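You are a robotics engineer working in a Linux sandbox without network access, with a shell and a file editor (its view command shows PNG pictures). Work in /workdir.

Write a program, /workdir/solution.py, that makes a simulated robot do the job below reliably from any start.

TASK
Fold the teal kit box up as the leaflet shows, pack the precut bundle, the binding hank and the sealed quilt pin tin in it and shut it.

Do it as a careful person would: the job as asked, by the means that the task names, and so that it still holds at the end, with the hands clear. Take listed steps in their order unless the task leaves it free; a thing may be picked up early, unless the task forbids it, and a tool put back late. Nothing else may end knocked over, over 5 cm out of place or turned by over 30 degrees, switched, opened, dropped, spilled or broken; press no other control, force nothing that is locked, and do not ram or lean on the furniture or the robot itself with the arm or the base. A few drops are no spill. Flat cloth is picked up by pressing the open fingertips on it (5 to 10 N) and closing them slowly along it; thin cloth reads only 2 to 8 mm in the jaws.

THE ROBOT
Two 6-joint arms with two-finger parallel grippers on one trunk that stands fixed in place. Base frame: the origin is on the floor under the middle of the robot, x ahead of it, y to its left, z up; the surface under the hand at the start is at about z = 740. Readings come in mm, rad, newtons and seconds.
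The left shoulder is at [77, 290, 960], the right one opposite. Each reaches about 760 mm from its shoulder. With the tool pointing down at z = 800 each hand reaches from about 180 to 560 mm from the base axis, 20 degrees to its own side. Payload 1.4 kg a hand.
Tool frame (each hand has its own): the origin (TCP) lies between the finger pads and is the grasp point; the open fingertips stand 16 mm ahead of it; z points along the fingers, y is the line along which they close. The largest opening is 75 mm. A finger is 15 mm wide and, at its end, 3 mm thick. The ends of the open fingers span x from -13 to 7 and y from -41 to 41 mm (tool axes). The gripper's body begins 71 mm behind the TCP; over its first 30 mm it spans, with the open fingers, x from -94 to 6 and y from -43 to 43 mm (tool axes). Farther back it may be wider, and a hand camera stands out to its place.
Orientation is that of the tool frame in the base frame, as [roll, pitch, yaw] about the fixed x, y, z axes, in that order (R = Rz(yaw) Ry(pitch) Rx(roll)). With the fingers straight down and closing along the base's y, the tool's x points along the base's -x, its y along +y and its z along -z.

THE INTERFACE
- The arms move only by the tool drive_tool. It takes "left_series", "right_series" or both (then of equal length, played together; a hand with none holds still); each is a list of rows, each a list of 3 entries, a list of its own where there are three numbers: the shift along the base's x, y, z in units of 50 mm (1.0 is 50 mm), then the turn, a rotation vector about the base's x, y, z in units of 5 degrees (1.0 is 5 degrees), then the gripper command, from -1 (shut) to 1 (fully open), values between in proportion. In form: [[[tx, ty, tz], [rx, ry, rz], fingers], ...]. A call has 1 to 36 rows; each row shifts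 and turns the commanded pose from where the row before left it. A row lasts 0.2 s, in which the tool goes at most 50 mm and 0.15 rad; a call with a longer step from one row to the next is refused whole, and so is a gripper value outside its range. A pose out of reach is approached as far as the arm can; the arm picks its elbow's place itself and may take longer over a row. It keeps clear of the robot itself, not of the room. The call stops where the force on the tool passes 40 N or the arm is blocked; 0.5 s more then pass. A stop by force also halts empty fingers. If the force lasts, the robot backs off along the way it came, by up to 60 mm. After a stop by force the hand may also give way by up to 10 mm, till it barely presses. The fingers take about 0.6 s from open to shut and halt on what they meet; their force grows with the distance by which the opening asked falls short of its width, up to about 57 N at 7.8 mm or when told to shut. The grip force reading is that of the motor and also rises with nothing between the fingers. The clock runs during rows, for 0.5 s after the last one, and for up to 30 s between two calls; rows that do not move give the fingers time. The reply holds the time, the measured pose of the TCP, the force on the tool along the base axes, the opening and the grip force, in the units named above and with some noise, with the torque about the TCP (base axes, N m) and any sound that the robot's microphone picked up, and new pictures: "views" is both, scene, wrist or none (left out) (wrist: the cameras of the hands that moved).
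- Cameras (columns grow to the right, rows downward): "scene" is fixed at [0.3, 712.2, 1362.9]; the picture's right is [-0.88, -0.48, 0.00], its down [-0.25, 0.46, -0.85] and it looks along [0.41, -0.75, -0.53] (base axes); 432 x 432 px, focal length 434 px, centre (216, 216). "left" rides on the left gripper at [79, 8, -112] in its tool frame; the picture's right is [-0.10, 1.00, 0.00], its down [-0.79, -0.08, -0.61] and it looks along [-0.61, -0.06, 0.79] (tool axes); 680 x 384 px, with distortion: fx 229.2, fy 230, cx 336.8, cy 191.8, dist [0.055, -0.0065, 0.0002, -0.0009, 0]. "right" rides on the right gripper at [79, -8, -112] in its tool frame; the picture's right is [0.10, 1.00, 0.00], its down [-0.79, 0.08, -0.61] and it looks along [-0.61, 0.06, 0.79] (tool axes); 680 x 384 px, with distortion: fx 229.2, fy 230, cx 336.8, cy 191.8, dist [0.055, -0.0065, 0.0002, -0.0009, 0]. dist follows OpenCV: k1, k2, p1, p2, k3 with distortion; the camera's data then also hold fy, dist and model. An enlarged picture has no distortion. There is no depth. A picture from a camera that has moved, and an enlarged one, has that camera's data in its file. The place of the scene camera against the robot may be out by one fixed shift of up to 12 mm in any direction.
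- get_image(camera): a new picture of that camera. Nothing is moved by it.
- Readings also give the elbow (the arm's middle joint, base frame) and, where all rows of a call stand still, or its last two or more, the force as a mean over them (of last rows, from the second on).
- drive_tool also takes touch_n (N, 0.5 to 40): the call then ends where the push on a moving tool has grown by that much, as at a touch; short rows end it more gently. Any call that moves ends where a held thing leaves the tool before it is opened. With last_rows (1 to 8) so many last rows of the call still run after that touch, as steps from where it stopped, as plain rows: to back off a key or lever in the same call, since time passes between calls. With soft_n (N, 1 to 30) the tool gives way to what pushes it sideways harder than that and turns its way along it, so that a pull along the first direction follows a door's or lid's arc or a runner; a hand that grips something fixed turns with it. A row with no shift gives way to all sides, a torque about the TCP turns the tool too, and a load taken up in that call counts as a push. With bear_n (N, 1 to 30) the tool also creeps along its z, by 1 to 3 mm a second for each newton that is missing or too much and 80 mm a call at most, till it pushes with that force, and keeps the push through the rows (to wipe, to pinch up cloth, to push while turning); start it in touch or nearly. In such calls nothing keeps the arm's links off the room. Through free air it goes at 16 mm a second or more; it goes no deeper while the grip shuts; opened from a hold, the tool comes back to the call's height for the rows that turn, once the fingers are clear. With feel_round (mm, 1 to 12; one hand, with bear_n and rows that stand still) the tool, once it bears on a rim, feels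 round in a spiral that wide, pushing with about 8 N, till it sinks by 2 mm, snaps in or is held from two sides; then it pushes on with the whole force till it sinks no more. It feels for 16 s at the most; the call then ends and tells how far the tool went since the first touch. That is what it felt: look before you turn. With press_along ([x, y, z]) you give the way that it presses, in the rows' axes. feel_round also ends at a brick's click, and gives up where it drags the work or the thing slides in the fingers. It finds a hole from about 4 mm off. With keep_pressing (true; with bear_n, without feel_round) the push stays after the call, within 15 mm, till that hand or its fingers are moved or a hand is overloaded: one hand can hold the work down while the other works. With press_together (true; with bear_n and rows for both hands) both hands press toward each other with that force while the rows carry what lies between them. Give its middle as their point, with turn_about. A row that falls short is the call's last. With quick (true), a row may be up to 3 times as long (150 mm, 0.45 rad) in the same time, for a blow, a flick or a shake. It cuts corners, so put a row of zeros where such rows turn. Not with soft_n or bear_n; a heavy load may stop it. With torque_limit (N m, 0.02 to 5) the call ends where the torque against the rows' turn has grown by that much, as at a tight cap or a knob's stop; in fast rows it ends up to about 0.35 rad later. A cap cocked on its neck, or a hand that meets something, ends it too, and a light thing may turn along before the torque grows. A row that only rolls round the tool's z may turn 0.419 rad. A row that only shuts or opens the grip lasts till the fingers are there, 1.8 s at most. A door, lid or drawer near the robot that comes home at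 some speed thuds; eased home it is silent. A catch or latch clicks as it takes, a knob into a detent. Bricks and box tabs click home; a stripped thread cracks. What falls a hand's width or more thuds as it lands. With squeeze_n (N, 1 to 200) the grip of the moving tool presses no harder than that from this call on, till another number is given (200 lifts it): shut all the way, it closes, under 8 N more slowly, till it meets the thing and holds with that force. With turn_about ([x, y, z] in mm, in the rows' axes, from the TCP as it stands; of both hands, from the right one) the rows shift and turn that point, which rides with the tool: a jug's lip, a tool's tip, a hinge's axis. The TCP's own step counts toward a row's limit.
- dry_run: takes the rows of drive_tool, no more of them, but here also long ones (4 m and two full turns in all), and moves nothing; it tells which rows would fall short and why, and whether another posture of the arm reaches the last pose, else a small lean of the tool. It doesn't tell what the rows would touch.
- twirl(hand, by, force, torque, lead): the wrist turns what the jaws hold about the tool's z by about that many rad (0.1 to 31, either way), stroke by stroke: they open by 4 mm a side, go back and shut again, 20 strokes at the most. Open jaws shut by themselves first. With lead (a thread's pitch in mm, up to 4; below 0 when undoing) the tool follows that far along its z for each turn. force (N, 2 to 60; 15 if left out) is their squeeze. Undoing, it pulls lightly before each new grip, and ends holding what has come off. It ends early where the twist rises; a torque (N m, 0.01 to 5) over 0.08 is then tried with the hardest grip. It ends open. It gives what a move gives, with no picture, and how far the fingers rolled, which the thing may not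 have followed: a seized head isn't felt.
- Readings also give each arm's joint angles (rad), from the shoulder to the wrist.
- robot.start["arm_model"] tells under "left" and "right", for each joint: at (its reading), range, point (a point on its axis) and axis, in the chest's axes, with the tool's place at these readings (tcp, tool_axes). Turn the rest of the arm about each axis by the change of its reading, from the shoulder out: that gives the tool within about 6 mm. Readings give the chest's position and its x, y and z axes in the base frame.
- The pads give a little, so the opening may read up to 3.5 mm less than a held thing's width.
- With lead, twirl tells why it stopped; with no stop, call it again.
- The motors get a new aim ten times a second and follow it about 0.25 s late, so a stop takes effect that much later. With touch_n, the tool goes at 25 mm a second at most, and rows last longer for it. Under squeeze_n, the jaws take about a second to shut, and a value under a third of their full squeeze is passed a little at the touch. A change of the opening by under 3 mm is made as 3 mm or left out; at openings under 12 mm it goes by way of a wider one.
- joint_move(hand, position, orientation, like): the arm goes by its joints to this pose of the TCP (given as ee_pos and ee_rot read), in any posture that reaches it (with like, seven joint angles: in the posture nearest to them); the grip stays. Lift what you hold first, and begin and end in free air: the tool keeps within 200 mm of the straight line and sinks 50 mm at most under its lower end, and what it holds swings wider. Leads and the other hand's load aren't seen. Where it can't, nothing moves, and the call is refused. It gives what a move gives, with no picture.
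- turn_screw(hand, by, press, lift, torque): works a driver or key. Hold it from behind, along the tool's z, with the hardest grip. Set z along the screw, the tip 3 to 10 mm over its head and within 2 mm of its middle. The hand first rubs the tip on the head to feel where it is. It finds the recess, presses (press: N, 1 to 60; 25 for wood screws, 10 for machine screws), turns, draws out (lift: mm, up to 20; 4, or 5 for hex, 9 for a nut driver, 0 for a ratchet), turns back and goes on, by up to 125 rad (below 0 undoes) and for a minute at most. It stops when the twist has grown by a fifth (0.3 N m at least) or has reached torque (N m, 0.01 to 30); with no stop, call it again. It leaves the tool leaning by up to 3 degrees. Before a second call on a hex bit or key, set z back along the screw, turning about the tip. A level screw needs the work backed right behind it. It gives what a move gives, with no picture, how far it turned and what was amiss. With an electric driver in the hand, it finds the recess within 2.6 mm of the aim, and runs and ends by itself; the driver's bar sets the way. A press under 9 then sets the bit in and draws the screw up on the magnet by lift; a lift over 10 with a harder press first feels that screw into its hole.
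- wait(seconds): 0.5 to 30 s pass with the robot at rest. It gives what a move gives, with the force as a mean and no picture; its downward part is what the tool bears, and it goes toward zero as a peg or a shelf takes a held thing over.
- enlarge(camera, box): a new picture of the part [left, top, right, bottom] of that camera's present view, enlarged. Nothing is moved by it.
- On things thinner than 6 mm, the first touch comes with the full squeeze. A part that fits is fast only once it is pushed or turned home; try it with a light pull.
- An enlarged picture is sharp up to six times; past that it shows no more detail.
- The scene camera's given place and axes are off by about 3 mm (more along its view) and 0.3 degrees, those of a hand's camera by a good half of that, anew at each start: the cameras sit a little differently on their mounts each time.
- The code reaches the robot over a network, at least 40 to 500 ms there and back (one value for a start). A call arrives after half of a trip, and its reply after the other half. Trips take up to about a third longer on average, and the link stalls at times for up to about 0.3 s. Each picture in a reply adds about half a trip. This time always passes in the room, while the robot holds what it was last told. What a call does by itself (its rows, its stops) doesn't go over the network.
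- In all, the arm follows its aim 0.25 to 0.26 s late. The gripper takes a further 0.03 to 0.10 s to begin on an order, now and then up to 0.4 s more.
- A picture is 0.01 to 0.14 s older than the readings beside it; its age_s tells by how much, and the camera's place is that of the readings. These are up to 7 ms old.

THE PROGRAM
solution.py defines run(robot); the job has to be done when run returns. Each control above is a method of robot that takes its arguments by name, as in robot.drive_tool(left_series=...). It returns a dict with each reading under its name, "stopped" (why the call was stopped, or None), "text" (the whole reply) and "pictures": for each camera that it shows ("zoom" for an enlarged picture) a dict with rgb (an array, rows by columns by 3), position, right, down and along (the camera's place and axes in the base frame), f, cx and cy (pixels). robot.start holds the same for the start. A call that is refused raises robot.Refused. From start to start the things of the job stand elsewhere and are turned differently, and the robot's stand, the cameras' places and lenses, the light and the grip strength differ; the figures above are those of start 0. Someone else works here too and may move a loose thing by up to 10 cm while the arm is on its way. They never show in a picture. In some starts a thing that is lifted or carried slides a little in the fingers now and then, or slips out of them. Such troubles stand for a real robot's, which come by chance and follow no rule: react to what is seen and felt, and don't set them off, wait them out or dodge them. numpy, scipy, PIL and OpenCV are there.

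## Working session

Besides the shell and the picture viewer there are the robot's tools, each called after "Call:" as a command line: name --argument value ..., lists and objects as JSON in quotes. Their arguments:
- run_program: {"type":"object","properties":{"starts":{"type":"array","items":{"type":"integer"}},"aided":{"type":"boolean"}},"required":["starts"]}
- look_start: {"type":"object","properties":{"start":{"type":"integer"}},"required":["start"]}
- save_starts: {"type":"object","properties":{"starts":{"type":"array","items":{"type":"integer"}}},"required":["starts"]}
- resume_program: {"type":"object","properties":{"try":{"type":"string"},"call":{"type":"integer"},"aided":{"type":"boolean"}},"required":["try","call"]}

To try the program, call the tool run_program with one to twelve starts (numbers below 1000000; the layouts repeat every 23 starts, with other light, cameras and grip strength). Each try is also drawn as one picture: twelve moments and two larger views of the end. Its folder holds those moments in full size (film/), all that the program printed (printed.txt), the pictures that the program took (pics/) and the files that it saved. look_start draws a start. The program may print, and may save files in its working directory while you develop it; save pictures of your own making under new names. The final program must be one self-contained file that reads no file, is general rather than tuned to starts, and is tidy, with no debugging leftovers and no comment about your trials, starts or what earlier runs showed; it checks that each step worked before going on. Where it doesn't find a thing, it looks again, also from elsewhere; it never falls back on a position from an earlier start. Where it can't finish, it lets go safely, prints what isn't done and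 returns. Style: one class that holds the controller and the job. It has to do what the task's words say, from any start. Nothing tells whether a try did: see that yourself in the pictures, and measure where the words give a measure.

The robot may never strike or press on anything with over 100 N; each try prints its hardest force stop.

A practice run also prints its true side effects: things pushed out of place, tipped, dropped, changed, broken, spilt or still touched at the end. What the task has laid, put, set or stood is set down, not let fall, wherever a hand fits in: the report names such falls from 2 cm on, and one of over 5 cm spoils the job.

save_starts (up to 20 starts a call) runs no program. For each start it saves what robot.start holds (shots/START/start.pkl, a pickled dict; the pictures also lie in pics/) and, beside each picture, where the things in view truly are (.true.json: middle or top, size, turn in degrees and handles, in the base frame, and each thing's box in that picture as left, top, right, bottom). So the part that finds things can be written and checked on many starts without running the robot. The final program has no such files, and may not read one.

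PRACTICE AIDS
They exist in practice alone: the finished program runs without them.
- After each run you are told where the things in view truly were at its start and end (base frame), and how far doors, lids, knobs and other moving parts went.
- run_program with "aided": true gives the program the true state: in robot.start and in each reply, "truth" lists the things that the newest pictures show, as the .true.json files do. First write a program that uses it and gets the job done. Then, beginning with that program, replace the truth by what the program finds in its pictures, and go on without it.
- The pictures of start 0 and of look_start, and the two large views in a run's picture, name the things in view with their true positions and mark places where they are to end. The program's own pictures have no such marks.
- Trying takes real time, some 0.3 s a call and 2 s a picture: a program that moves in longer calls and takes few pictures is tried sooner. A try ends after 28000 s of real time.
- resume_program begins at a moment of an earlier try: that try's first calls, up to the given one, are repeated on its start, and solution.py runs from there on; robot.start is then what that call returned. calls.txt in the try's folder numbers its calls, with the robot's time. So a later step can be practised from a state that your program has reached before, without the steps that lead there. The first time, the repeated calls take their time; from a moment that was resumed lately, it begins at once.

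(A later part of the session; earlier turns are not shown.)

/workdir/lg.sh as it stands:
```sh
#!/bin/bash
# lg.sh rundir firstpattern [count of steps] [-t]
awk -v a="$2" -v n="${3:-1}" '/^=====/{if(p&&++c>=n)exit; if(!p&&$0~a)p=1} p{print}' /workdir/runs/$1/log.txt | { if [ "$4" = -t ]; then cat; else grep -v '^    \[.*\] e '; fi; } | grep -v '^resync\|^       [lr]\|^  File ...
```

```bash
cd /workdir && cat src/a_head.py src/b_arm.py
```

```text
"""Folds the teal kit box, packs the bundle, the hank and the tin in it and shuts it.

Lengths are in mm and forces in N. The box frame lies on the table under the middle of the base panel,
with x along the width of the box (to the right, seen from its front) and y toward the lid.
"""
from collections import Counter, namedtuple
from contextlib import suppress
from functools import partial

import cv2
import numpy as np
from scipy.ndimage import binary_fill_holes, minimum_filter1d
from scipy.optimize import least_squares
from scipy.spatial.transform import Rotation

TABLE = 740.0
UP = np.array([0.0, 0.0, 1.0])
SIDE = {'left': 1, 'right': -1}
OTHER = {'left': 'right', 'right': 'left'}
TIP = np.array([0.0, 0.0, 16.0])
DOWN = np.diag([-1.0, 1.0, -1.0])
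LIMITS = np.array([[-2.583, 3.019], [-1.535, 2.059], [0.65, 3.054], [-1.535, 1.535], [0.035, 3.106], [-2.059, 2.059]])
JOINT_STIFFNESS = np.array([80, 80, 80, 10, 10, 10]) * 1000.0
JOINT_LAG = np.array([0.009, 0.023, 0.015, 0.010, 0.015, 0.013])
BACKLASH = np.array([0.003, 0.001, 0.0, 0.0, 0.002, 0.002])
BIAS_DOUBT = np.repeat([0.06, 12, 0.012, 1.5, 0.003], [6, 3, 1, 3, 3])  # joint zeros, shift, scale, camera place and turn
LEVER = np.array([450, 450, 350, 260, 200, 130])  # roughly how far a hand moves for a radian of each joint
MOST_WIND = 0.155  # rad between a joint and its command; with more the arm counts as blocked
CREASE_STIFFNESS = 0.025  # N mm per degree and per mm of crease
ROCKING_POSE = np.array([99.0, -25, -61])  # poses of the box are x, y and degrees; this x counts from the table's edge
WALL_POSE, SIDE_POSE, LID_POSE, TUCK_POSE = np.array([[456.0, -25, -32], [450, 0, -90], [428, 0, -90], [411, -10, -97]])
HAND_ROOM = np.mgrid[360:481:20, -280:281:20].reshape(2, -1).T  # where the hands come down to the table beside the box
MAP = np.stack(np.meshgrid(np.arange(0.0, 1000, 5), np.arange(-900.0, 900, 5), TABLE), -1)[:, :, 0]

Aim = namedtuple('Aim', 'tip axes gap force')
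Panel = namedtuple('Panel', 'parent hinge axis outline')
View = namedtuple('View', 'camera rgb teal hidden place axes focal centre')
Edges = namedtuple('Edges', 'panel flat pixel normal width')
Fit = namedtuple('Fit', 'box folds views spread found expected')
Item = namedtuple('Item', 'length width band level colour place')

# Size, the width of its paper band, the height at which its colour shows, that colour, and its place in the box.
ITEMS = {
    'precut bundle': Item(96, 55, 22, 17, lambda r, g, b: (r - np.maximum(g, b)) / (r + 14) / 0.3 - 0.3, (32, 5, 3)),
    'binding hank': Item(82, 42, 12, 16, lambda r, g, b: (b - np.maximum(r, g)) / (b + 14) / 0.2 - 0.25, (-39, 5, 3)),
    'pin tin': Item(48, 48, 0, 15, lambda r, g, b: (np.minimum(r, g) - b) / (g + 14) / 0.16 - 0.4, (30, 12, 20))}


class Setback(Exception):
    """A step did not go as planned."""


class Slip(Setback):
    """A move ended early because something that was between the fingers has left them."""


def vec(*values):
    return np.array(values, float)


def unit(v):
    return np.asarray(v, float) / np.linalg.norm(v)


def turn(axis, angle):
    """Rotation matrices about x (0), y (1) or z (2); the angle may be an array."""
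    c, s = np.cos(angle), np.sin(angle)
    i, j = (axis + 1) % 3, (axis + 2) % 3
    out = np.zeros(np.shape(angle) + (3, 3))
    out[..., axis, axis] = 1
    out[..., i, i] = out[..., j, j] = c
    out[..., j, i], out[..., i, j] = s, -s
    return out


def spin(rotation_vector):
    return Rotation.from_rotvec(rotation_vector).as_matrix()


def twist(axes, reference):
    """The rotation vector that takes reference to axes."""
    return Rotation.from_matrix(axes @ np.swapaxes(reference, -1, -2)).as_rotvec()


def wrap(degrees, period=360):
    return (degrees + period / 2) % period - period / 2


def pose_change(start, goal):
    return vec(*(goal[:2] - start[:2]), wrap(goal[2] - start[2]))


def leaning(heading, lean, roll=0):
    """Tool axes: the fingers point toward heading, lean degrees off plumb; at roll 0 the camera trails."""
    return turn(2, np.radians(heading)) @ turn(1, -np.radians(lean)) @ turn(2, np.radians(roll)) @ DOWN


def sided(side, point, axes):
    """A point and tool axes that are given for the left half of the box, mirrored for the right half."""
    s = SIDE[side]
    return vec(s, 1, 1) * point, np.diag([s, 1, 1]) @ axes @ np.diag([1, s, 1])


def die_cut():
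    """The panels of the blank, each with its crease and its outline (anticlockwise) as it lies flat."""
    def both(half):
        return np.array(half + [(-x, y) for x, y in half[::-1]])

    def flipped(outline, sx, sy=1):
        return (np.array(outline) * (sx, sy))[::sx * sy]

    ear = [(95, 61.8), (145.3, 61.8), (149.3, 66.2), (149.3, 99), (124.3, 112.7), (95, 114.7)]
    wing = [(87, 119.5), (97.5, 121.7), (107.5, 129), (120.5, 145), (135.7, 167.5), (135.7, 207), (87, 224)]
    outer = [(98.2, -59), (104, -60.3), (156.4, -60.3), (156.4, 60.3), (104, 60.3), (98.2, 59)]
    top = [(156.4, -56), (163.1, -56), (163.1, 56), (156.4, 56)]
    inner = [(163.1, -56), (219, -53.3), (219, 53.3), (163.1, 56)]
    panels = {
        'base': Panel(None, (0, -116.5), (1, 0), both([(98.2, -59), (98.2, 59)])),
        'front': Panel('base', (0, -59), (-1, 0),
                       both([(4, -107.3), (8.6, -110.6), (10.5, -116.5), (95.5, -116.5), (95.5, -59)])),
        'back': Panel('base', (0, 59), (1, 0), both([(95.3, 59), (95.3, 117.2)])),
        'lid': Panel('back', (0, 117.2), (1, 0), both([(87.3, 117.2), (87.3, 231.7)])),
        'tuck': Panel('lid', (0, 231.7), (1, 0),
                      both([(82.5, 231.7), (82.5, 261), (80.8, 269.4), (76, 276.6), (69, 281.3), (60.5, 283)]))}
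    for side, sx in (('left', -1), ('right', 1)):
        for name, parent, x, outline, sy in (
                ('front ear', 'front', 95, ear, -1), ('back ear', 'back', 95, ear, 1), ('wing', 'lid', 87, wing, 1),
                ('outer', 'base', 98.2, outer, 1), ('top', f'{side} outer', 156.4, top, 1),
                ('inner', f'{side} top', 163.1, inner, 1)):
            panels[f'{side} {name}'] = Panel(parent, (sx * x, 0), (0, -sx), flipped(outline, sx, sy))
    return panels


def panel_at(points):
    """The number of the panel at points of the flat blank, or -1."""
    column, row = np.moveaxis(np.clip(points + 300.5, 0, 599).astype(int), -1, 0)
    return LAYOUT[row, column]


def layout():
    image = np.full((600, 600), -1, np.int16)
    for number, panel in enumerate(PANELS.values()):
        cv2.fillPoly(image, [np.round(panel.outline + 300).astype(np.int32)], number)
    return image


def rim_points(step=5):
    """Points along the outline of every panel: the panel's number, x, y, the outward normal and whether it is cut there."""
    rows = []
    for number, (name, panel) in enumerate(PANELS.items()):
        joined = [k for k, (other, it) in enumerate(PANELS.items()) if other == panel.parent or it.parent == name]
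        for a, b in zip(panel.outline, np.roll(panel.outline, -1, 0)):
            count, outward = max(1, round(np.linalg.norm(b - a) / step)), unit(b - a)[::-1] * (1, -1)
            for point in a + np.outer((np.arange(count) + 0.5) / count, b - a):
                rows.append((number, *point, *outward, panel_at(point + 1.5 * outward) not in joined))
    return np.array(rows)


def project(view, points):
    """Pixels and depths of points."""
    local = (points - view.place) @ view.axes
    return view.centre + view.focal * local[..., :2] / np.maximum(local[..., 2:], 1), local[..., 2]


def sample(image, pixels, outside=0):
    if not pixels.size:
        return np.zeros(pixels.shape[:-1] + image.shape[2:])
    grid = np.clip(pixels, -9, 9000).astype(np.float32).reshape(len(pixels), -1, 2)
    return cv2.remap(image, grid, None, cv2.INTER_LINEAR, borderValue=outside).reshape(pixels.shape[:-1] + image.shape[2:])


def vividness(red, green, blue):
    """How strong a colour is, unless it is the teal of the card."""
    teal = (np.minimum(green, blue) > 1.25 * red + 4) & (blue < 1.35 * green)
    return np.ptp([red, green, blue], axis=0) / (np.max([red, green, blue], 0) + 14) * ~teal


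def nudged(view, change):
    """A view whose camera is shifted and then turned about its own place."""
    return view._replace(place=view.place + change[:3], axes=spin(change[3:]) @ view.axes)


PANELS = die_cut()
LAYOUT = layout()
RIM = rim_points()


class KitBoxPacker:
    def __init__(self, robot):
        self.robot = robot
        self.reading = robot.start
        self.lead = {hand: np.zeros(6) for hand in SIDE}
        self.command = {hand: self.joints(hand) for hand in SIDE}
        self.target = {hand: self.joints(hand) for hand in SIDE}
        self.gap = {hand: self.reading[hand + '_gripper_width'] for hand in SIDE}
        self.force = {hand: np.zeros(3) for hand in SIDE}
        self.lag = {hand: np.array([-JOINT_LAG, JOINT_LAG]) for hand in SIDE}
        self.bias = {hand: np.zeros(len(BIAS_DOUBT)) for hand in SIDE}
        self.mounts = {hand: self.mount(hand) for hand in SIDE}
        self.adrift, self.gripping = set(), set()
        self.clicks = 0
        self.box = None
        self.table_edge = None
        self.clutter = np.full(MAP.shape[:2], 999, np.float32)
        self.holder = None
        self.items, self.packed = {}, []
        self.tries = Counter()
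        self.fold = dict.fromkeys(PANELS, 0.0)
        self.random = np.random.default_rng(0)

    # ---------------------------------------------------------------- kinematics

    @staticmethod
    def chain(hand, q):
        """Joint places, joint axes, TCP and tool axes of the nominal arm; q may be a stack."""
        s = SIDE[hand]
        q = np.moveaxis(np.asarray(q), -1, 0)
        frame = turn(2, -s * q[0])
        place = vec(60, 300 * s, 960) + 0 * frame[..., 0]
        places, axes = [place], [-s * frame[..., 2]]
        for link, axis, sign, angle in (((20, 0, 0), 1, 1, q[1] - np.pi / 2), ((264, 0, 0), 1, 1, q[2] - np.pi / 2),
                                        ((60, 0, -245), 1, 1, q[3]), ((0, 0, -74), 0, s, q[4] - np.pi / 2),
                                        ((0, 0, 0), 2, s, q[5])):
            place = place + frame @ link
            places.append(place)
            axes.append(sign * frame[..., axis])
            frame = frame @ turn(axis, sign * angle)
        return np.stack(places, -2), np.stack(axes, -2), place + frame @ (-44.1, 0, -166.3), frame @ DOWN

    def forward(self, hand, q, bias=None):
        """Where the fingertips truly are at these joint readings, and the tool axes."""
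        bias = self.bias[hand] if bias is None else bias
        _, _, tcp, axes = self.chain(hand, q + bias[:6])
        return tcp + bias[6:9] + bias[9] * (tcp - (400, 0, 800)) + axes @ TIP, axes

    def inverse(self, hand, tip, axes):
        """The joint readings for a fingertip pose, or None where the arm does not reach it."""
        s, bias = SIDE[hand], self.bias[hand]
        tcp = tip - axes @ TIP - bias[6:9]
        wrist = tcp - bias[9] * (tcp - (400, 0, 800)) - axes @ (44.1, 0, 166.3) - (60, 300 * s, 960)
        heading = np.arctan2(wrist[1], wrist[0])
        m = turn(2, -heading) @ axes @ DOWN
        pitch = np.arctan2(m[0, 2], m[2, 2])
        out, up = np.hypot(*wrist[:2]) - 20 + 74 * np.sin(pitch), wrist[2] + 74 * np.cos(pitch)
        upper, fore = 264, np.hypot(60, 245)
        bend = (out ** 2 + up ** 2 - upper ** 2 - fore ** 2) / (2 * upper * fore)
        if abs(bend) > 0.995:
            return None
        bend = np.arccos(bend)
        shoulder = np.pi / 2 - np.arctan2(up, out) - np.arctan2(fore * np.sin(bend), upper + fore * np.cos(bend))
        elbow = np.pi / 2 + bend - np.arctan2(245, 60)
        q = vec(-s * heading, shoulder, elbow, pitch - shoulder - elbow + np.pi,
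                np.pi / 2 - s * np.arcsin(np.clip(m[1, 2], -1, 1)), s * np.arctan2(m[1, 0], m[1, 1])) - bias[:6]
        return q if self.joint_room(q) > 0.03 else None

    @staticmethod
    def joint_room(q):
        return -1 if q is None else min((q - LIMITS[:, 0]).min(), (LIMITS[:, 1] - q).min())

    def reach(self, hand, aim):
        """The joint readings for an aim; the tool is pitched by a few degrees where that brings it within reach."""
        for pitch in sorted(range(-8, 9), key=abs):
            q = self.inverse(hand, aim.tip, spin(self.natural(hand, aim.tip, 0)[:, 1] * np.radians(pitch)) @ aim.axes)
            if q is not None:
                return q
        raise Setback(f'the {hand} hand does not reach {aim.tip.round()}')

    def jacobian(self, hand, q):
        places, axes, tcp, tool = self.chain(hand, q + self.bias[hand][:6])
        return np.cross(axes, tcp + tool @ TIP - places)

    def compliance(self, hand):
        """How far the fingertips give way, in mm per N."""
        jacobian = self.jacobian(hand, self.target[hand])
        return jacobian.T @ (jacobian / JOINT_STIFFNESS[:, None])

    def joints(self, hand):
        return np.delete(np.array(self.reading[hand + '_joint angles'], float), 2) - BACKLASH * np.sign(self.lead[hand])

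    def tip(self, hand):
        return self.forward(hand, self.joints(hand))[0]

    def aimed(self, hand, shift=0.0, **changes):
        """The present aim of a hand, shifted or otherwise changed."""
        tip, axes = self.forward(hand, self.target[hand])
        return Aim(tip + shift, axes, self.gap[hand], self.force[hand])._replace(**changes)

    # ---------------------------------------------------------------- motion

    def call(self, tool, **arguments):
        reply = getattr(self.robot, tool)(**arguments)
        if 'left_joint angles' in reply:
            self.reading = reply
        self.clicks += reply['text'].count('click')
        return reply

    def motor_aims(self, hand, path, free):
        """Joint commands for a path of (joints, gap, force), leading by the joints' friction and by the force."""
        def loaded(q, force):
            wind = self.jacobian(hand, q) @ force / JOINT_STIFFNESS
            return q + wind / max(1, (np.abs(wind) / (MOST_WIND - JOINT_LAG)).max())

        start = self.joints(hand) if free else loaded(self.target[hand], self.force[hand])
        wanted = np.array([start] + [loaded(q, force) for q, _, force in path])
        commands, heading = wanted[1:].copy(), np.zeros(6, int)
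        if free:
            self.lead[hand] = np.clip(self.command[hand] - start, *self.lag[hand])
        for j in range(6):
            way = np.sign(np.diff(wanted[:, j]))
            cuts = [0] + [i for i in range(1, len(way)) if way[i] != way[i - 1]] + [len(way)]
            for a, b in zip(cuts, cuts[1:]):
                run = wanted[b, j] - wanted[a, j]
                if abs(run) > (0.0015 if j < 3 else 0.003):
                    heading[j] = np.sign(run)
                    self.lead[hand][j] = self.lag[hand][int(run > 0), j]
                commands[a:b, j] += self.lead[hand][j]
        return np.clip(commands, LIMITS[:, 0] + 0.005, LIMITS[:, 1] - 0.005), heading
< truncated lines 318-335 >
...teps[k + 1], *path[i]))
                now[hand] = steps[-1]
        count = len(next(iter(rows.values())))
        for a in range(0, count, 36):
            reply = self.call('drive_tool', **{f'{hand}_series': rows[hand][a:a + 36] for hand in rows}, **options)
            for hand in rows:
                self.command[hand], self.target[hand], self.gap[hand], self.force[hand] = states[hand][:a + 36][-1]
            if reply['stopped'] or 'out of reach' in reply['text']:
                self.resume_after_stop(rows, bool(reply['stopped']))
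                reason = reply['stopped'] or 'out of reach'
                raise (Slip if 'left the tool' in reason else Setback)(f'a move was cut short ({reason})')
        if free:
            for hand, (_, heading) in plans.items():
                trail = self.command[hand] - self.joints(hand)
                for j in np.flatnonzero(heading):
                    lag = self.lag[hand][(heading[j] + 1) // 2]
                    lag[j] += 0.5 * np.clip(trail[j] - lag[j], -0.012, 0.012)

    def resume_after_stop(self, moved, both):
        """A stop resets the commands of both hands, so a hand that was only pressing has to press anew."""
        pressing = {hand: self.aimed(hand) for hand in SIDE if both and hand not in moved and self.force[hand].any()}
        for hand in SIDE if both else moved:
            self.force[hand], self.lead[hand] = np.zeros(3), np.zeros(6)
            self.command[hand], self.target[hand] = self.joints(hand), self.joints(hand)
            self.adrift.add(hand)
        if pressing:
            self.move(**pressing)

    def move(self, speed=80, free=False, **ways):
        """Straight moves through the aims given for either hand or both; other arguments go to drive_tool."""
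        options = {key: ways.pop(key) for key in list(ways) if key not in SIDE}
        ways = {hand: [self.aimed(hand)] + (way if isinstance(way, list) else [way]) for hand, way in ways.items()}
        paths = {hand: [] for hand in ways}
        for k in range(len(next(iter(ways.values()))) - 1):
            legs = {hand: (way[k], way[k + 1], twist(way[k + 1].axes, way[k].axes)) for hand, way in ways.items()}
            count = 1 + int(max(max(np.linalg.norm(b.tip - a.tip) / (0.2 * speed), np.linalg.norm(swing) / 0.1,
                                    np.linalg.norm(b.force - a.force) / 4, abs(b.gap - a.gap) / 8) for a, b, swing in legs.values()))
            for hand, (a, b, swing) in legs.items():
                for t in np.arange(1, count + 1) / count:
                    q = self.reach(hand, a._replace(tip=a.tip + t * (b.tip - a.tip), axes=spin(t * swing) @ a.axes))
                    paths[hand].append((q, a.gap + t * (b.gap - a.gap), a.force + t * (b.force - a.force)))
        self.play(paths, free, **options)

    def grip(self, hand, gap, squeeze=20):
        """Opens or shuts the fingers on the spot and gives the opening that they come to."""
        row = [[0, 0, 0], [0, 0, 0], gap / 37.5 - 1]
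        self.gap[hand] = gap
        (self.gripping.discard if gap else self.gripping.add)(hand)
        return self.call('drive_tool', **{f'{hand}_series': [row, row]}, squeeze_n=squeeze)[hand + '_gripper_width']

    def settle(self, hand, within=1.2):
        """Takes out what is left of the lag of a hand that is in free air."""
        for _ in range(2):
            if np.linalg.norm(self.tip(hand) - self.aimed(hand).tip) > within:
                self.move(free=True, **{hand: self.aimed(hand)})

    def push_along(self, hand, stations, most=6.0, speed=60, within=2.5, stop=None):
        """Follows aims that each carry an expected force, and adds to it where the hand falls behind.

        At the aim stop, the other hand pushes against it along the box's y.
        """
        extra, offset, depth = 0.0, np.zeros(3), self.box_frame()[1][:, 1]
        for aim in stations + stations[-1:] * 3:
            way = unit(aim.force)
            ways = {hand: aim._replace(tip=aim.tip + offset, force=aim.force + extra * way)}
            if stop:
                ways[OTHER[hand]] = stop._replace(force=-0.9 * depth * (depth @ ways[hand].force))
            with suppress(Slip):
                self.move(speed, **ways)
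            error, give = aim.tip - self.tip(hand), self.compliance(hand) @ way
            self.trace(hand, aim, extra, offset)
            if aim is stations[-1] and abs(error @ way) < within:
                break
            more = error @ way / (way @ give)
            extra = np.clip(extra + 0.8 * more, -0.9 * np.linalg.norm(aim.force), most)
            offset = np.clip(offset + 0.6 * (error - more * give), -10, 10)

    # ---------------------------------------------------------------- the box and the room

    def box_frame(self, box=None):
        x, y, yaw = self.box if box is None else box
        return vec(x, y, TABLE), turn(2, np.radians(yaw))

    def panel_frames(self, folds=None):
        """For each panel the rotation and shift that take its flat outline to its place in the box frame."""
        angles, frames = self.fold | (folds or {}), {}
        swings = spin(np.radians([(panel.axis[0] * angles[name], panel.axis[1] * angles[name], 0) for name, panel in PANELS.items()]))
        for (name, panel), swing in zip(PANELS.items(), swings):
            hinge = vec(*panel.hinge, 1.5)
            axes, shift = frames.get(panel.parent, (np.eye(3), 0))
            frames[name] = axes @ swing, axes @ (hinge - swing @ hinge) + shift
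        return frames

    def on_panel(self, name, point, folds=None):
        """A point of the flat blank, and the inner face's normal there, in the box frame."""
        axes, shift = self.panel_frames(folds)[name]
        return axes @ point + shift, axes[:, 2]

    def aim(self, point, axes, gap=0.0, force=(0, 0, 0)):
        """An aim given in the box frame."""
        origin, frame = self.box_frame()
        return Aim(origin + frame @ point, frame @ axes, gap, frame @ np.array(force, float))

    def in_box(self, point):
        origin, frame = self.box_frame()
        return (point - origin) @ frame

    def spheres(self, hand, q, gap):
        """Spheres that cover a hand and its arm, for a stack of joint readings: centres and radii."""
        cover = [(x, y, -91, 22) for x in (-82, -48, -15) for y in (-25, 0, 25)]
        cover += [(-44, 0, -125, 32), (-44, 0, -160, 32), (-44, 0, -195, 34), (79, 0, -128, 23)]
        cover += [(x, 0, -135, 14) for x in (0, 25, 50)]
        for x, z, radius in ((0, -4, 5), (-4, -15, 9), (-2, -30, 8), (-20, -28, 8), (-2, -46, 10), (-22, -46, 12),
                             (-42, -46, 8), (-3, -63, 12), (-30, -64, 12), (-58, -62, 10), (-78, -66, 8), (-96, -70, 8)):
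            cover += [(x, s * (gap / 2 + radius / 2), z, radius) for s in (1, -1)]
        cover = np.array(cover, float)
        tip, axes = self.forward(hand, q)
        places, joint_axes = self.chain(hand, q + self.bias[hand][:6])[:2]
        motor = places[:, 4] + 68 * SIDE[hand] * joint_axes[:, 4]
        forearm = places[:, 3] - places[:, 2]
        elbow = places[:, 2] + 0.05 * forearm - 0.2 * np.cross(joint_axes[:, 2], forearm)
        along = np.linspace(0, 1, 7)[:, None]
        links = [a[:, None] * (1 - part) + b[:, None] * part for a, b, part in (
            (places[:, 1], places[:, 2], along), (elbow, places[:, 3], along),
            (places[:, 3], places[:, 4], along[::3]), (places[:, 3], motor, along[2::2]))]
        return (np.concatenate([tip[:, None] + cover[:, :3] @ np.swapaxes(axes, 1, 2)] + links, 1),
                np.r_[cover[:, 3], np.repeat([44, 38, 35, 40], [7, 7, 3, 3])])

    def room_at(self, points):
        """How far points are, seen from above, from the things on the table that are no part of the job."""
        return sample(self.clutter, (points[..., :2] - MAP[0, 0, :2]) / 5, 999)

    def clearances(self, hand, q, gap):
        """For a stack of joint readings, each sphere's room to the box, to the furniture and to the other arm."""
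        centres, radii = self.spheres(hand, q, gap)
        x, y, z = np.moveaxis(centres, -1, 0)
        stand = np.maximum((self.table_edge or 225) + 465 - x, z - 1100)
        pole = np.hypot(x, y) - 90
        platform = np.maximum(x - 190, z - 880)
        clutter = np.maximum(self.room_at(centres), z - TABLE - 100)
        furniture = np.minimum.reduce([z - TABLE - 18, stand, pole, clutter, np.where(radii == 44, 99, platform)])
        card = np.full(x.shape, 200.0)
        if self.box is not None:
            local = self.in_box(centres)
            for name, (axes, shift) in self.panel_frames().items():
                outline = PANELS[name].outline
                flat = (local - shift) @ axes
                beyond = np.maximum(np.maximum(vec(*outline.min(0), 0) - flat, flat - vec(*outline.max(0), 3)), 0)
                card = np.minimum(card, np.linalg.norm(beyond, axis=-1))
        other, sizes = self.spheres(OTHER[hand], self.target[OTHER[hand]][None], self.gap[OTHER[hand]])
        squares = (centres ** 2).sum(-1)[..., None] + (other[0] ** 2).sum(-1) - 2 * centres @ other[0].T
        arm = (np.sqrt(np.maximum(squares, 0)) - sizes).min(-1) - 22
        return np.stack([card, furniture, arm], 1) - radii

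    def way_out(self, hand, q, gap):
        """Small steps that lead from a posture into free air."""
        steps = [q]
        while len(steps) < 30 and (self.clearances(hand, steps[-1][None], gap).min(2) < (34, 24, 24)).any():
            tries = steps[-1:]
            for size in (1, 0.3):
                tries = tries[0] - steps[-1] + size * 5 * self.random.normal(size=(70, 6)) / LEVER
                tries = steps[-1] + tries * 12 / np.linalg.norm(tries * LEVER, axis=1)[:, None]
                tries = np.clip(tries, LIMITS[:, 0] + 0.04, LIMITS[:, 1] - 0.04)
                tries = tries[np.argsort(np.exp(-self.clearances(hand, tries, gap) / 7).sum((1, 2)))]
            steps.append(tries[0])
        return steps

    def route(self, hand, goal, gap):
        """A short joint path to the goal that keeps clear of everything."""
        def sampled(corners, step):
            return np.concatenate([np.linspace(a, b, 2 + int(np.linalg.norm((b - a) * LEVER) / step))[1:]
                                   for a, b in zip(corners, corners[1:])])

        def is_clear(*corners):
            ends = [(q, self.clearances(hand, q[None], gap).min(2) - 1) for q in (corners[0], corners[-1])]
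            for step in (70, 14):
                q = sampled(corners, step)
                needs = [room + 0.15 * np.linalg.norm((q - end) * LEVER, axis=1)[:, None] for end, room in ends]
                if (self.clearances(hand, q, gap).min(2) < np.minimum(np.minimum(*needs), (24, 14, 14))).any():
                    return False
            return True

        def paced(*corners):
            q = sampled(corners, 6)
            room = minimum_filter1d(self.clearances(hand, q, gap)[:, 0].min(1), 15)
            rows = np.cumsum(np.linalg.norm(np.diff(q, axis=0, prepend=[corners[0]]) * LEVER, axis=1) / np.clip(0.6 * room, 11, 42))
            return q[np.searchsorted(rows, np.linspace(0, rows[-1], 2 + int(rows[-1]))[1:])]

        if is_clear(self.target[hand], goal):
            return paced(self.target[hand], goal)
        out, back = self.way_out(hand, self.target[hand], gap), self.way_out(hand, goal, gap)[::-1]
        places = self.random.uniform((240, -50, 830), (520, 400, 1040), (200, 3)) * (1, SIDE[hand], 1)
        stops = [self.inverse(hand, place, self.natural(hand, place, *self.random.uniform((0, -90), (55, 90)))) for place in places]
        stops = [q for q in stops if q is not None]
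        detours = [[]] + [[q] for q in stops] + [[a, b] for a in stops[:25] for b in stops[25:50]]
        detours.sort(key=lambda via: np.linalg.norm(np.diff([out[-1], *via, back[0]], axis=0) * LEVER, axis=1).sum())
        for via in detours:
            if is_clear(out[-1], *via, back[0]):
                return paced(*out, *via, *back)
        raise Setback(f'no clear way for the {hand} hand')

    def travel(self, hand, aim):
        """Goes to an aim in free air round whatever is in the way."""
        goal, other = self.reach(hand, aim), OTHER[hand]
        if self.clearances(hand, goal[None], aim.gap)[0, 2].min() < 0 and not (self.force[other].any() or other in self.gripping):
            self.park(other)
        path = self.route(hand, goal, max(aim.gap, self.reading[hand + '_gripper_width']))
        self.play({hand: [(q, aim.gap, np.zeros(3)) for q in [*path, path[-1], path[-1]]]}, free=True)
        if (np.abs(self.command[hand] - self.joints(hand)) > JOINT_LAG + 0.015).any() or hand in self.adrift:
            self.log('resync', hand, (self.command[hand] - self.joints(hand)) * 1000)
            self.resume_exactly(hand)
            self.log('      ', hand, (self.command[hand] - self.joints(hand)) * 1000)

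    def resume_exactly(self, hand):
        """Rows are relative, so stops leave the robot's own command a little off; this sets it anew, in free air."""
        _, _, tcp, axes = self.chain(hand, self.command[hand])
        with suppress(self.robot.Refused):
            self.call('joint_move', hand=hand, position=tcp.tolist(), like=np.insert(self.command[hand], 2, 0).tolist(),
                      orientation=Rotation.from_matrix(axes).as_euler('xyz').tolist())
            self.adrift.discard(hand)

    @staticmethod
    def natural(hand, point, lean, roll=0):
        """Tool axes that point away from the hand's own shoulder."""
        return leaning(np.degrees(np.arctan2(point[1] - 300 * SIDE[hand], point[0] - 60)), lean, roll)

    def steep(self, hand, point, least=0, roll=0):
        """Tool axes that are about as upright as the reach allows."""
        far = np.hypot(point[0] - 60, point[1] - 300 * SIDE[hand])
        return self.natural(hand, point, max(least, np.interp(far, (330, 480, 600, 700), (0, 16, 38, 60))), roll)

    def park(self, hand):
        """Takes a hand to its own side, from where its camera overlooks the table."""
        self.travel(hand, Aim(vec(330, 300 * SIDE[hand], 920), leaning(-50 * SIDE[hand], 0), 0.0, np.zeros(3)))

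    def approach(self, hand, aim, way=25.0):
        """Comes to an aim in free air along the fingers."""
        aim = aim._replace(force=np.zeros(3))
        self.travel(hand, aim._replace(tip=aim.tip - way * aim.axes[:, 2]))
        self.move(50, free=True, **{hand: aim})
        self.settle(hand)

    def back_out(self, hand, way=35.0):
        self.withdraw(hand, -way * self.aimed(hand).axes[:, 2] @ self.box_frame()[1])

    def withdraw(self, hand, shift, **changes):
        """Lets the force go and moves off by a shift in the box frame."""
        here = self.tip(hand) - self.aimed(hand).tip
        slack = dict(force=np.zeros(3), **changes)
        self.move(**{hand: [self.aimed(hand, here, **slack), self.aimed(hand, here + self.box_frame()[1] @ shift, **slack)]})
```

```bash
cd /workdir && cat src/d_work.py && cat src/dev.py && cat lg2.sh mk.sh
```

```text
    # ---------------------------------------------------------------- the loose things

    def find_items(self, names, views=None):
        for name in names:
            views = views or self.overlook()
            found = self.find_item(name, views, vec(500, 0), 800)
            if found is None:
                raise Setback(f'the {name} is not to be seen')
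            self.items[name] = found

    def sight(self, hand, name, floor):
        """Looks at an item from above; tells whether it is near where it should be."""
        point = vec(*self.items[name][:2], TABLE + floor)

        def cost(q):
            return np.linalg.norm((self.camera_pose(hand, q)[0] - point) * (2, 2, 1)) + np.linalg.norm((q - self.target[hand]) * LEVER) / 8

        for q in sorted(self.viewpoints(hand, point, 30), key=cost)[:2]:
            self.travel(hand, Aim(*self.forward(hand, q), 0.0, np.zeros(3)))
            found = self.find_item(name, self.see(hand), point, 150, point[2])
            if found is not None:
                self.items[name] = found
                return True
        return False

    def locate(self, name):
        """Finds an item, wherever it has got to, and gives the hand that is to take it."""
        for _ in range(2):
            hand = 'left' if self.items[name][1] > 0 else 'right'
            self.park(OTHER[hand])
            if self.sight(hand, name, 0):
                return hand
            self.find_items([name])
        raise Setback(f'the {name} is not to be seen from near by')

    def is_boxed(self, pose):
        return self.is_rolled('left') and (np.abs(self.in_box(vec(*pose[:2], 0))[:2]) < (90, 55)).all()

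    def grasp_aim(self, grasp, height=0.0, gap=0.0):
        """The aim at which a hand holds an item; a grasp is the item's x, y and heading and the lean of the fingers."""
        ahead = turn(2, np.radians(grasp[2]))[:, 0] * 0.15 * grasp[3]
        return Aim(vec(*grasp[:2], TABLE + 5 + height) + ahead, leaning(*grasp[2:]), gap, np.zeros(3))

    def ease(self, hand, name, grasp):
        """How much room a hand and its joints have at a grasp; under 0 it will not do."""
        postures = [self.inverse(hand, *self.grasp_aim(grasp, height)[:2]) for height in (0, 45)]
        if min(map(self.joint_room, postures)) < 0.05:
            return -1
        gap = ITEMS[name].width + 16
        centres, radii = self.spheres(hand, postures[0][None], gap)
        card, furniture, _ = self.clearances(hand, postures[0][None], gap)[0]
        low = centres[0, :, 2] - radii < TABLE + 20
        others = [self.gap_to(other, pose, centres[0, low, :2]) - 8 for other, pose in self.items.items() if other != name]
        return min(card[~low].min() + 4, furniture[~low].min() + 5, *others, 150 * min(map(self.joint_room, postures)))

    def grasp_for(self, hand, name, pose, lean):
        """The easiest grasp of an item in this pose with this lean, or None."""
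        turns = range(0, 360, 15) if ITEMS[name].length == ITEMS[name].width else (0, 180)
        ease, *grasp = max((self.ease(hand, name, grasp), *grasp) for grasp in [vec(*pose, lean) + (0, 0, k, 0) for k in turns])
        return np.array(grasp) if ease > 0 else None

    @staticmethod
    def gap_to(name, pose, points):
        """How near some points come to an item in this pose."""
        local = np.abs((points - pose[:2]) @ turn(2, np.radians(pose[2]))[:2, :2])
        return np.linalg.norm(np.maximum(local - vec(*ITEMS[name][:2]) / 2, 0), axis=1).min()

    def card_room(self, coming):
        """Points of the table that the card covers or, with coming, that it and the hands will sweep until the box stands."""
        if not coming:
            axes, shifts = (part[RIM[:, 0].astype(int)] for part in self.placed_panels(self.box, {}))
            return np.einsum('nij,nj->ni', axes[:, :2, :2], RIM[:, 1:3]) + shifts[:, :2]
        poses = [self.box, ROCKING_POSE + (self.table_edge, 0, 0), WALL_POSE, SIDE_POSE]
        poses = [a + share * pose_change(a, b) for a, b in zip(poses, poses[1:]) for share in np.linspace(0, 1, 12)]
        return np.concatenate([RIM[::4, 1:3] @ turn(2, np.radians(yaw))[:2, :2].T + (x, y) for x, y, yaw in poses] + [HAND_ROOM])

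    def free_poses(self, hand, name, taken, heading=None):
        """Poses for an item that are clear of some points and of all else, the nearest first; by default it points at the arm."""
        spots = MAP[::3, ::3, :2].reshape(-1, 2)
        spots = spots[(self.room_at(spots[None])[0] > 55) & (np.abs(spots[:, 0] - self.table_edge - 230) < 175)]
        others = np.array([pose[:2] for other, pose in self.items.items() if other != name])
        for spot in sorted(spots, key=lambda spot: np.linalg.norm(spot - self.items[name][:2]))[:900]:
            pose = vec(*spot, np.degrees(np.arctan2(spot[1] - 300 * SIDE[hand], spot[0] - 60)) if heading is None else heading)
            if self.gap_to(name, pose, others) > 70 and self.gap_to(name, pose, taken) > 28:
                yield pose

    def pull_in(self, hand, name):
        """Drags an item, with the fingertips on its top, to where it can be taken."""
        start = self.items[name]
        for goal in self.free_poses(hand, name, self.card_room(False), start[2]):
            way = goal - start
            if np.linalg.norm(way) > 40 and any(all(self.grasp_for(hand, name, start + share * way, lean) is not None
                                                    for share in (0.7, 1)) for lean in (40, 15, 0)):
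                first, last = (vec(*(start + share * way)[:2], TABLE + 17) for share in (0, 1.3))
                rest = Aim(first + 25 * UP, self.steep(hand, first, 28), 20.0, np.zeros(3))
                self.travel(hand, rest)
                self.move(40, **{hand: [rest._replace(tip=first + 2 * UP), rest._replace(tip=first, force=-4 * UP),
                                        rest._replace(tip=last, force=-4 * UP + 2 * unit(last - first))]})
                self.items[name] = goal
                return self.withdraw(hand, (0, 0, 35))
        raise Setback(f'there is no room for the {name}')

    def pick(self, hand, name, grasp):
        floor, width = 3 * self.is_boxed(grasp), ITEMS[name].width
        self.travel(hand, self.grasp_aim(grasp, 85 if floor else 45, width + 20.0))
        self.settle(hand)
        found = grasp if floor else self.find_item(name, self.see(hand), grasp, 60)
        if found is None or np.linalg.norm(found[:2] - grasp[:2]) > 16:
            raise Setback(f'the {name} is no longer where it was')
        self.move(50, free=True, **{hand: self.grasp_aim(grasp, floor + 20, width + 20.0)})
        self.settle(hand)
        self.move(30, **{hand: self.grasp_aim(grasp, floor, width + 20.0)})
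        if not width - 10 < self.grip(hand, 0.0, 15) < width + 4:
            raise Setback(f'the {name} is not between the fingers')
        self.note('picked', hand)

    def set_down(self, hand, name, grasp, floor=0.0):
        self.move(50, free=True, **{hand: self.grasp_aim(grasp, floor + 8)})
        self.settle(hand)
        self.move(20, **{hand: self.grasp_aim(grasp, floor)._replace(force=-2 * UP)})
        self.note('down', hand)
        self.grip(hand, ITEMS[name].width + 14.0)
        self.items[name] = grasp[:3]
        self.withdraw(hand, (0, 0, 85 if floor else 45))

    def carry(self, hand, name, grasp, way, goal, floor=0.0):
        """Takes an item along a way of aims to a goal; where it cannot get there, it is put back."""
        self.pick(hand, name, grasp)
        lifted = self.grasp_aim(grasp, 85 if self.is_boxed(grasp) else 35)
        try:
            self.move(**{hand: lifted})
            self.travel(hand, way[0])
            self.move(free=True, **{hand: way})
        except Setback:
            if self.reading[hand + '_gripper_width'] > ITEMS[name].width - 10:
                self.travel(hand, lifted)
                self.set_down(hand, name, grasp, 3 * self.is_boxed(grasp))
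            raise
        self.set_down(hand, name, goal, floor)

    def put_aside(self, name, hand=None):
        """Sets an item down out of the way, and so that it can be taken for packing."""
        hand, taken = hand or self.locate(name), self.card_room(not self.is_rolled('left'))
        grasps = [grasp for lean in (40, 28, 15, 0, 46) if (grasp := self.grasp_for(hand, name, self.items[name], lean)) is not None]
        if not grasps:
            return self.pull_in(hand, name)
        for pose in self.free_poses(hand, name, taken):
            if self.ease(hand, name, vec(*pose, 40)) > 8:
                for grasp in grasps:
                    if self.ease(hand, name, goal := vec(*pose, grasp[3])) > 0:
                        return self.carry(hand, name, grasp, [self.grasp_aim(goal, 35)], goal)
        raise Setback(f'there is no room for the {name}')

    def pack(self, name):
        self.let_go_box()
        hand = self.locate(name)
        grasp = self.grasp_for(hand, name, self.items[name], 40)
        if grasp is None:
            return self.put_aside(name, hand)
        x, y, floor = ITEMS[name].place
        goal, *over = (vec(*self.aim(vec(*spot, 0), DOWN).tip[:2], self.box[2] + 90, 40)
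                       for spot in ((x, y), (-175 * SIDE[hand], -25), (x, -25), (x, y)))
        self.carry(hand, name, grasp, [self.grasp_aim(pose, 80) for pose in over[2 * self.is_boxed(grasp):]], goal, floor)
        if not self.sight(hand, name, floor):
            raise Setback(f'the {name} is not in the box')
        self.look(hand, box=(5, 5, 3), stay=True)
        miss = self.in_box(vec(*self.items[name][:2], 0))[:2] - (x, y)
        self.log('miss', miss, wrap(self.items[name][2] - self.box[2] - 90, 180))
        if (np.abs(miss) < (14, 57 - ITEMS[name].length / 2)).all():
            self.packed.append(name)

    # ---------------------------------------------------------------- the job

    def survey(self):
        self.box = None
        for hand in SIDE:
            self.park(hand)
        views = self.see('left', 'right', 'scene')
        self.find_blank(views)
        self.box = self.fit(views[2:], {}, (10, 10, 4), 0.1).box
        self.calibrate()
        self.find_table_edge(self.look('left', 'right', stay=True))

    def map_table(self):
        views = self.overlook()
        self.map_clutter(views)
        self.find_items(ITEMS, views)

    def steps(self):
        """What is still to do, in order, going by what was last seen."""
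        fold = self.fold
        if self.table_edge is None:
            yield 'find the blank', self.survey
        if len(self.items) < len(ITEMS):
            yield 'find the things to pack', self.map_table
        if fold['back'] < 15:
            for name, pose in self.items.items():
                if self.gap_to(name, pose, self.card_room(True)) < 12 and self.tries[f'put the {name} aside'] < 4:
                    yield f'put the {name} aside', partial(self.put_aside, name)
            yield 'start the front and the back wall', self.start_walls
        if fold['back'] < 82 and fold['front'] < 45:
            yield 'fold the back wall up', self.finish_back_wall
        if fold['front'] < 65:
            yield 'fold the front wall up', self.fold_front_wall
        for side in 'right', 'left':
            if not self.is_rolled(side):
                for wall in 'back', 'front':
                    if fold[f'{side} {wall} ear'] < 72:
                        yield f'fold the {side} {wall} ear in', partial(self.fold_ear, side, wall)
                yield f'roll the {side} wall', partial(self.fold_side, side)
        for name in ITEMS:
            if name not in self.packed:
                yield f'pack the {name}', partial(self.pack, name)
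        if fold['back'] + fold['lid'] < 172:
            for side in SIDE:
                if fold[f'{side} wing'] < 80:
                    yield f'fold the {side} wing', partial(self.fold_wing, side)
            if fold['tuck'] < 55:
                yield 'fold the tuck', self.bend_tuck
            yield 'shut the lid', self.shut_lid

    def let_go(self):
        """Takes both hands off whatever they touch and to their own sides."""
        with suppress(Setback):
            self.let_go_box()
        for hand in SIDE:
            with suppress(Setback):
                self.withdraw(hand, (0, 0, 0))
                if hand in self.gripping:
                    self.grip(hand, min(self.reading[hand + '_gripper_width'] + 20, 75.0))
                self.back_out(hand)
        for hand in SIDE:
            with suppress(Setback):
                self.park(hand)

    def work(self):
        lost = False
        for step, action in iter(lambda: next(self.steps(), None), None):
            self.tries[step] += 1
            if self.tries[step] > 6:
                break
            try:
                if lost and self.table_edge:
                    self.look('left', 'right', box=(15, 15, 8), doubts={name: 9 for name in PANELS if name != 'base'})
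                    self.tries[step] -= 1
                    lost = False
                else:
                    self.begin(step)
                    action()
            except Setback as setback:
                print(f'While trying to {step}: {setback}.')
                self.let_go()
                lost = True
        self.let_go()
        left = [step for step, _ in self.steps()]
        print(f"Not done: {', '.join(left)}." if left else 'The box is folded, packed and shut.')


import pickle, base64, time, traceback, builtins
from PIL import Image
np.set_printoptions(precision=1, suppress=True, linewidth=200)
TRUE={'front wall':'front','back wall':'back','lid':'lid','tuck flap':'tuck'}
for s_ in SIDE:
    for a_,b_ in (('front ear','front ear'),('back ear','back ear'),('outer wall','outer'),('wall top','top'),('inner wall','inner'),('lid wing','wing')): TRUE[f'{s_} {a_}']=f'{s_} {b_}'
def print(*a,**k):
    with open('log.txt','a') as f: builtins.print(*a,file=f,**k)
    if LOUD or str(a[0]).startswith(('While','Not done','The box')): builtins.print(*[str(x)[:110] for x in a] if not LOUD else a,**k)
LOUD=False
class Stop(Exception): pass
class Dev(KitBoxPacker):
    def __init__(s,robot):
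        s.adrift=set(SIDE); s.gripping=set(); s.clicks=0; s.calls=0; s.n=0; s.T={}; s.tfold={}; s.tbox=None; s.scene_cam=None; s.fresh=set(); s.k=0
        s.tries=Counter(); s.holder=None; s.items={}; s.packed=[]; s.clutter=np.full(MAP.shape[:2],999,np.float32)
        if STATE:
            import zlib; raw=base64.b64decode(STATE); s.robot=robot; s.reading=robot.start; s.__dict__.update(pickle.loads(zlib.decompress(raw) if raw[0]==0x78 else raw)); s.fold.setdefault('base',0.); s.clutter=s.clutter.astype(np.float32)
        else:
            KitBoxPacker.__init__(s,robot); s.tfold=dict(s.fold); s.scene_cam={k:v for k,v in robot.start['pictures']['scene'].items() if k!='rgb'}
        s.take(robot.start); s.marks=[]; s.setbacks=0
    def log(s,*a): print(*a)
    def take(s,r):
        if r.get('truth') and r.get('pictures'): s.fresh={TRUE.get(t['name'].replace('teal kit box ','')) for t in r['truth']}|s.fresh
        elif not r.get('pictures'): s.fresh=set()
        for t in r.get('truth') or []:
            n=t['name'].replace('teal kit box ','').replace('sealed quilt ',''); old=s.T.get(n); s.T[n]=t
            if n in TRUE: s.tfold[TRUE[n]]=t['now']
            if n=='teal kit box': s.tbox=vec(*t['centre'][:2],t['yaw'])
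            if n in ITEMS and old and np.abs(np.subtract(old['centre'],t['centre'])).max()>3: print('  moved',n,old['centre'],t['centre'],t['yaw'],t['tilt'])
    def call(s,tool,**a):
        r=KitBoxPacker.call(s,tool,**a); s.calls+=1; s.take(r)
        extra=[l for l in r['text'].split('\n') if l and not l.startswith(('left_','right_','left joints','right joints','chest','clock','truth','stops so far'))]
        if extra and tool in('drive_tool','wait'): print('  >>',extra)
        for cam,p in (r.get('pictures') or {}).items():
            s.n+=1; Image.fromarray(p['rgb']).save(f'p{s.n:03d}_{cam}.png')
            if cam!='zoom': pickle.dump({'pic':p,'cam':cam,'reading':{k:v for k,v in s.reading.items() if k not in('pictures','truth')},'bias':dict(s.bias),'lead':{h:v.copy() for h,v in s.lead.items()},'mounts':s.mounts,'gap':dict(s.gap),'box':s.box,'fold':dict(s.fold),'tbox':s.tbox,'tfold':dict(s.tfold),'T':dict(s.T),'seen':[t['name'] for t in r.get('truth') or []]},open(f'p{s.n:03d}_{cam}.pkl','wb'))
        return r
    def begin(s,step):
        import zlib; s.k+=1; st={k:v for k,v in s.__dict__.items() if k not in('robot','reading')}; st['clutter']=s.clutter.astype(np.int16)
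        open(f'state_{s.calls}.txt','w').write(base64.b64encode(zlib.compress(pickle.dumps(st))).decode()); print(f'===== {step} @{s.calls} t={s.reading["clock"]:.0f} p{s.n}'); s.marks.append(f'{abbr(step.replace(" the",""))}@{s.calls}')
        if UNTIL and UNTIL in step: raise Stop
    def let_go(s):
        if traceback.format_exc()[:4]!='None': print('  at',' < '.join(f'{f.name}:{f.lineno}' for f in traceback.extract_tb(__import__('sys').exc_info()[2])[:0:-1])); s.setbacks+=1
        if s.setbacks>MOST: raise Stop
        KitBoxPacker.let_go(s)
    def show(s,h,tag=''):
        a=s.aimed(h); B=s.box_frame()[1]; print(f"{tag} {h[0]} p={s.in_box(s.tip(h)).round()} err={(s.tip(h)-a.tip)@B} F={a.force@B} w={s.reading[h+'_gripper_width']}")
    def trace(s,h,a,extra,off):
        B=s.box_frame()[1]; o=OTHER[h]
        if TRACE: print('   ',s.in_box(a.tip).round(),'e',(s.tip(h)-a.tip)@B,'F%.1f+%.1f'%(np.linalg.norm(a.force),extra),(off@B).round(),s.in_box(s.tip(o)).round())
        if TRACE==2: s.zoom(tag='   ')
    def angles(s,tag=''):
        print(tag,f'p{s.n}',s.tbox,s.T['teal kit box'].get('tilt') or '',' '.join(f"{abbr(n)}={v:.0f}{'' if n in s.fresh else '?'}" for n,v in s.tfold.items() if abs(v-SHOWN.get(n,0))>1.5)); SHOWN.update({n:v for n,v in s.tfold.items() if abs(v-SHOWN.get(n,0))>1.5})
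    def zoom(s,p=(0,20,50),size=380,tag=None):
        c=s.scene_cam; d=s.aim(vec(*p),DOWN).tip-c['position']; u=216+c['f']*vec(d@c['right'],d@c['down'])/(d@c['along']); k=int(size/2*c['f']/np.linalg.norm(d)); u=np.clip(u,k,432-k).astype(int)
        s.call('enlarge',camera='scene',box=[int(u[0]-k),int(u[1]-k),int(u[0]+k),int(u[1]+k)])
        if tag and s.tbox is not None: s.angles(tag)
    def look(s,*cams,**k):
        v=KitBoxPacker.look(s,*cams,**k); ds=k.get('doubts') or {}
        print(f'look p{s.n}',s.box,s.tbox is not None and pose_change(s.tbox,s.box),' '.join(f"{abbr(n)}={s.fold[n]:.0f}/{s.tfold.get(n,0):.0f}" for n in s.fold if (n in ds and len(ds)<9) or (s.tbox is not None and abs(s.fold[n]-s.tfold.get(n,0))>5)))
        return v
    def find_item(s,name,*a):
        f=KitBoxPacker.find_item(s,name,*a); t=s.T.get(name)
        if t and f is not None: print('      off',f[:2]-t['centre'][:2],round(wrap(f[2]-t['yaw']-90,180)),f'p{s.n}')
        return f
    def note(s,tag,hand=None):
        if hand: s.show(hand,tag)
        if ZOOM: s.zoom(tag='   ' if hand else tag)
    def go(s,action=None):
        try: (action or s.work)()
        except Stop: pass
        except Exception as e:
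            print(traceback.format_exc()); builtins.print('CRASH',repr(e)[:200])
            if getattr(s,'DRY',0): raise
        builtins.print(*s.marks[-MARKS:])
Aided=Dev
def abbr(n): return ''.join(w[0] for w in n.split()) if ' ' in n else n
SHOWN={}; ZOOM=True; TRACE=True; UNTIL=None; MOST=2; MARKS=2
#!/bin/bash
/workdir/lg.sh "$@" | grep -v moved | tr '\n' '~' | sed 's/~ p/ p/g' | tr '~' '\n'
#!/bin/bash
# mk.sh exp.py [statefile]
cd /workdir
{ cat src/[a-d]_*.py; if [ -n "$2" ]; then echo "STATE='$(cat $2)'"; else echo "STATE=None"; fi; cat src/dev.py $1; } > solution.py && python3 -m py_compile solution.py
```

```bash
cd /workdir && ./lg2.sh 084_start17 'shut the lid' 1 -t | cut -c1-260 | head -90
```

```text
===== shut the lid @738 t=1298 p156
above r p=[10 86 184] err=[-0.3 -0.2 0.8] F=[0 0 0] w=41.1 p157 [417 5 -95] lid=-14 tuck=65
roof r p=[11 72 172] err=[0.9 -0.4 -1.9] F=[0 -0.4 -1.3] w=38.2 p158 [417 5 -95] lid=-9 tuck=67
roof r p=[12 53 172] err=[1.5 0.3 -2.1] F=[0 -0.4 -2.3] w=38.2 p159 [417 5 -95] lid=1 tuck=70
roof r p=[11 34 171] err=[1.2 -0.1 0.2] F=[0 -0.2 -2.4] w=38.2 p160 [417 5 -95] lid=8 tuck=74
roof r p=[9 15 164] err=[-0.7 -1.3 -0.2] F=[0 -0.1 -2.3] w=41.3 p161 [417 5 -95] lid=15 tuck=78
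roof r p=[11 1 157] err=[0.6 1.8 1.4] F=[-0 0 -2.1] w=41.3 p162 [417 5 -95] lid=22
roof r p=[11 -13 148] err=[0.9 2.9 3.7] F=[0 0.1 -1.9] w=44.4 p163 [417 5 -95] lid=30 tuck=80
roof r p=[9 -26 135] err=[-1.3 2.9 4.3] F=[-0 0.1 -1.7] w=44.5 p164 [417 5 -95] lid=38
roof r p=[9 -36 123] err=[-1.2 3.6 6.1] F=[-0 0 -1.6] w=44.5 p165 [417 5 -95] lid=47
 seen 138 151 [2.4 1.9 0.4 1.1 1 ] []
look p166 [416.3 3.2 -95.7] [-0.7 -1.8 -0.7] lid=48/47 tuck=82/80 lw=103/93 rbe=77/90 rt=95/78 ri=76/101
stop l p=[-1 66 39] err=[-0.9 2.9 -2.6] F=[0 0 0] w=0.0 p167 [417 5 -95] 
 [10 -38 115] e [-0 2.1 3.6] F2.4+0.0 [0 0 0] [-0 62 39] p168 [414 5 -94] lid=49 tuck=84
 [10 -36 113] e [1.5 0.2 -0.1] F3.5+0.6 [-1 -1 -1] [-1 59 39] p169 [413 5 -94] lid=51 tuck=94
 [10 -34 112] e [2.9 1.1 -0.3] F4.5+0.5 [-2 -2 -1] [0 57 40] p170 [412 4 -93] tuck=106
 [10 -32 110] e [2.3 -1.3 -8.2] F5.5+0.1 [-3 -2 -1] [0 56 40] p171 [412 4 -93] lid=55 tuck=116
 [10 -30 108] e [3.5 -2.1 -8.7] F6.0+-1.4 [-1 1 2] [2 56 40] p172 [412 4 -92] lid=58 tuck=126
 [10 -30 108] e [1.3 5.7 7.5] F6.0+-2.8 [-0 3 5] [-1 58 40] p173 [413 4 -92] lid=48 tuck=127
seat r p=[11 -25 115] err=[1.5 2.4 2.1] F=[-0 2.6 -1.9] w=29.9 p174 [413 4 -92] 
 l p=[-1 58 40] err=[-0.6 -4.6 -2 ] F=[-0 -2.3 0 ] w=0.0
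 [10 -30 108] e [2.5 4.7 1.6] F6.0+0.0 [0 0 0] [-1 56 40] p175 [412 4 -91] lid=50 tuck=131
 [10 -35 98] e [5.2 3 -2.8] F6.0+-1.1 [1 -2 -2] [1 54 39] p176 [411 4 -91] lid=59
 [10 -38 88] e [5.6 2.1 -3.6] F6.0+-2.8 [1 -2 -2] [1 56 41] p177 [411 4 -91] lid=66
 [10 -41 76] e [3.2 3.9 -0.7] F6.0+-4.3 [1 -1 -1] [-0 60 41] p178 [414 5 -91] front=88 lid=72
 [10 -41 76] e [2.2 1.4 2.3] F6.0+-5.4 [2 -1 -1] [-1 61 40] p179 [414 6 -91] tuck=127
low r p=[12 -40 78] err=[0.6 2.7 3.6] F=[0 0.6 -0.2] w=30.1 p180 [414 6 -91] 
 l p=[-1 61 40] err=[-0.8 -1.9 -1.7] F=[0 -0.5 0 ] w=0.0
press r p=[4 -47 88] err=[-6.1 7.6 9.9] F=[0 0 -2] w=51.7 p181 [417 6 -91] lid=67 tuck=79
press r p=[11 -61 58] err=[0.5 -3.2 -5.4] F=[0 0 -5] w=51.9 p182 [416 5 -91] lid=84 tuck=60
press r p=[9 -60 52] err=[-1.4 -0.4 3 ] F=[0 0 -12] w=51.9 p183 [419 7 -91] front=91 lid=86 tuck=51
off r p=[25 -69 132] err=[-3.6 5.2 9.2] F=[0 0 0] w=51.7 p184 [417 7 -91] lid=51 tuck=68
 seen 286 348 [1.3 1.2 0.3 0.6] []
look p186 [418.3 3.9 -91.2] [1.3 -3.1 -0.2] front=107/91 lid=51/51 lfe=107/90 lbe=103/90 rt=85/78 ri=76/101
```

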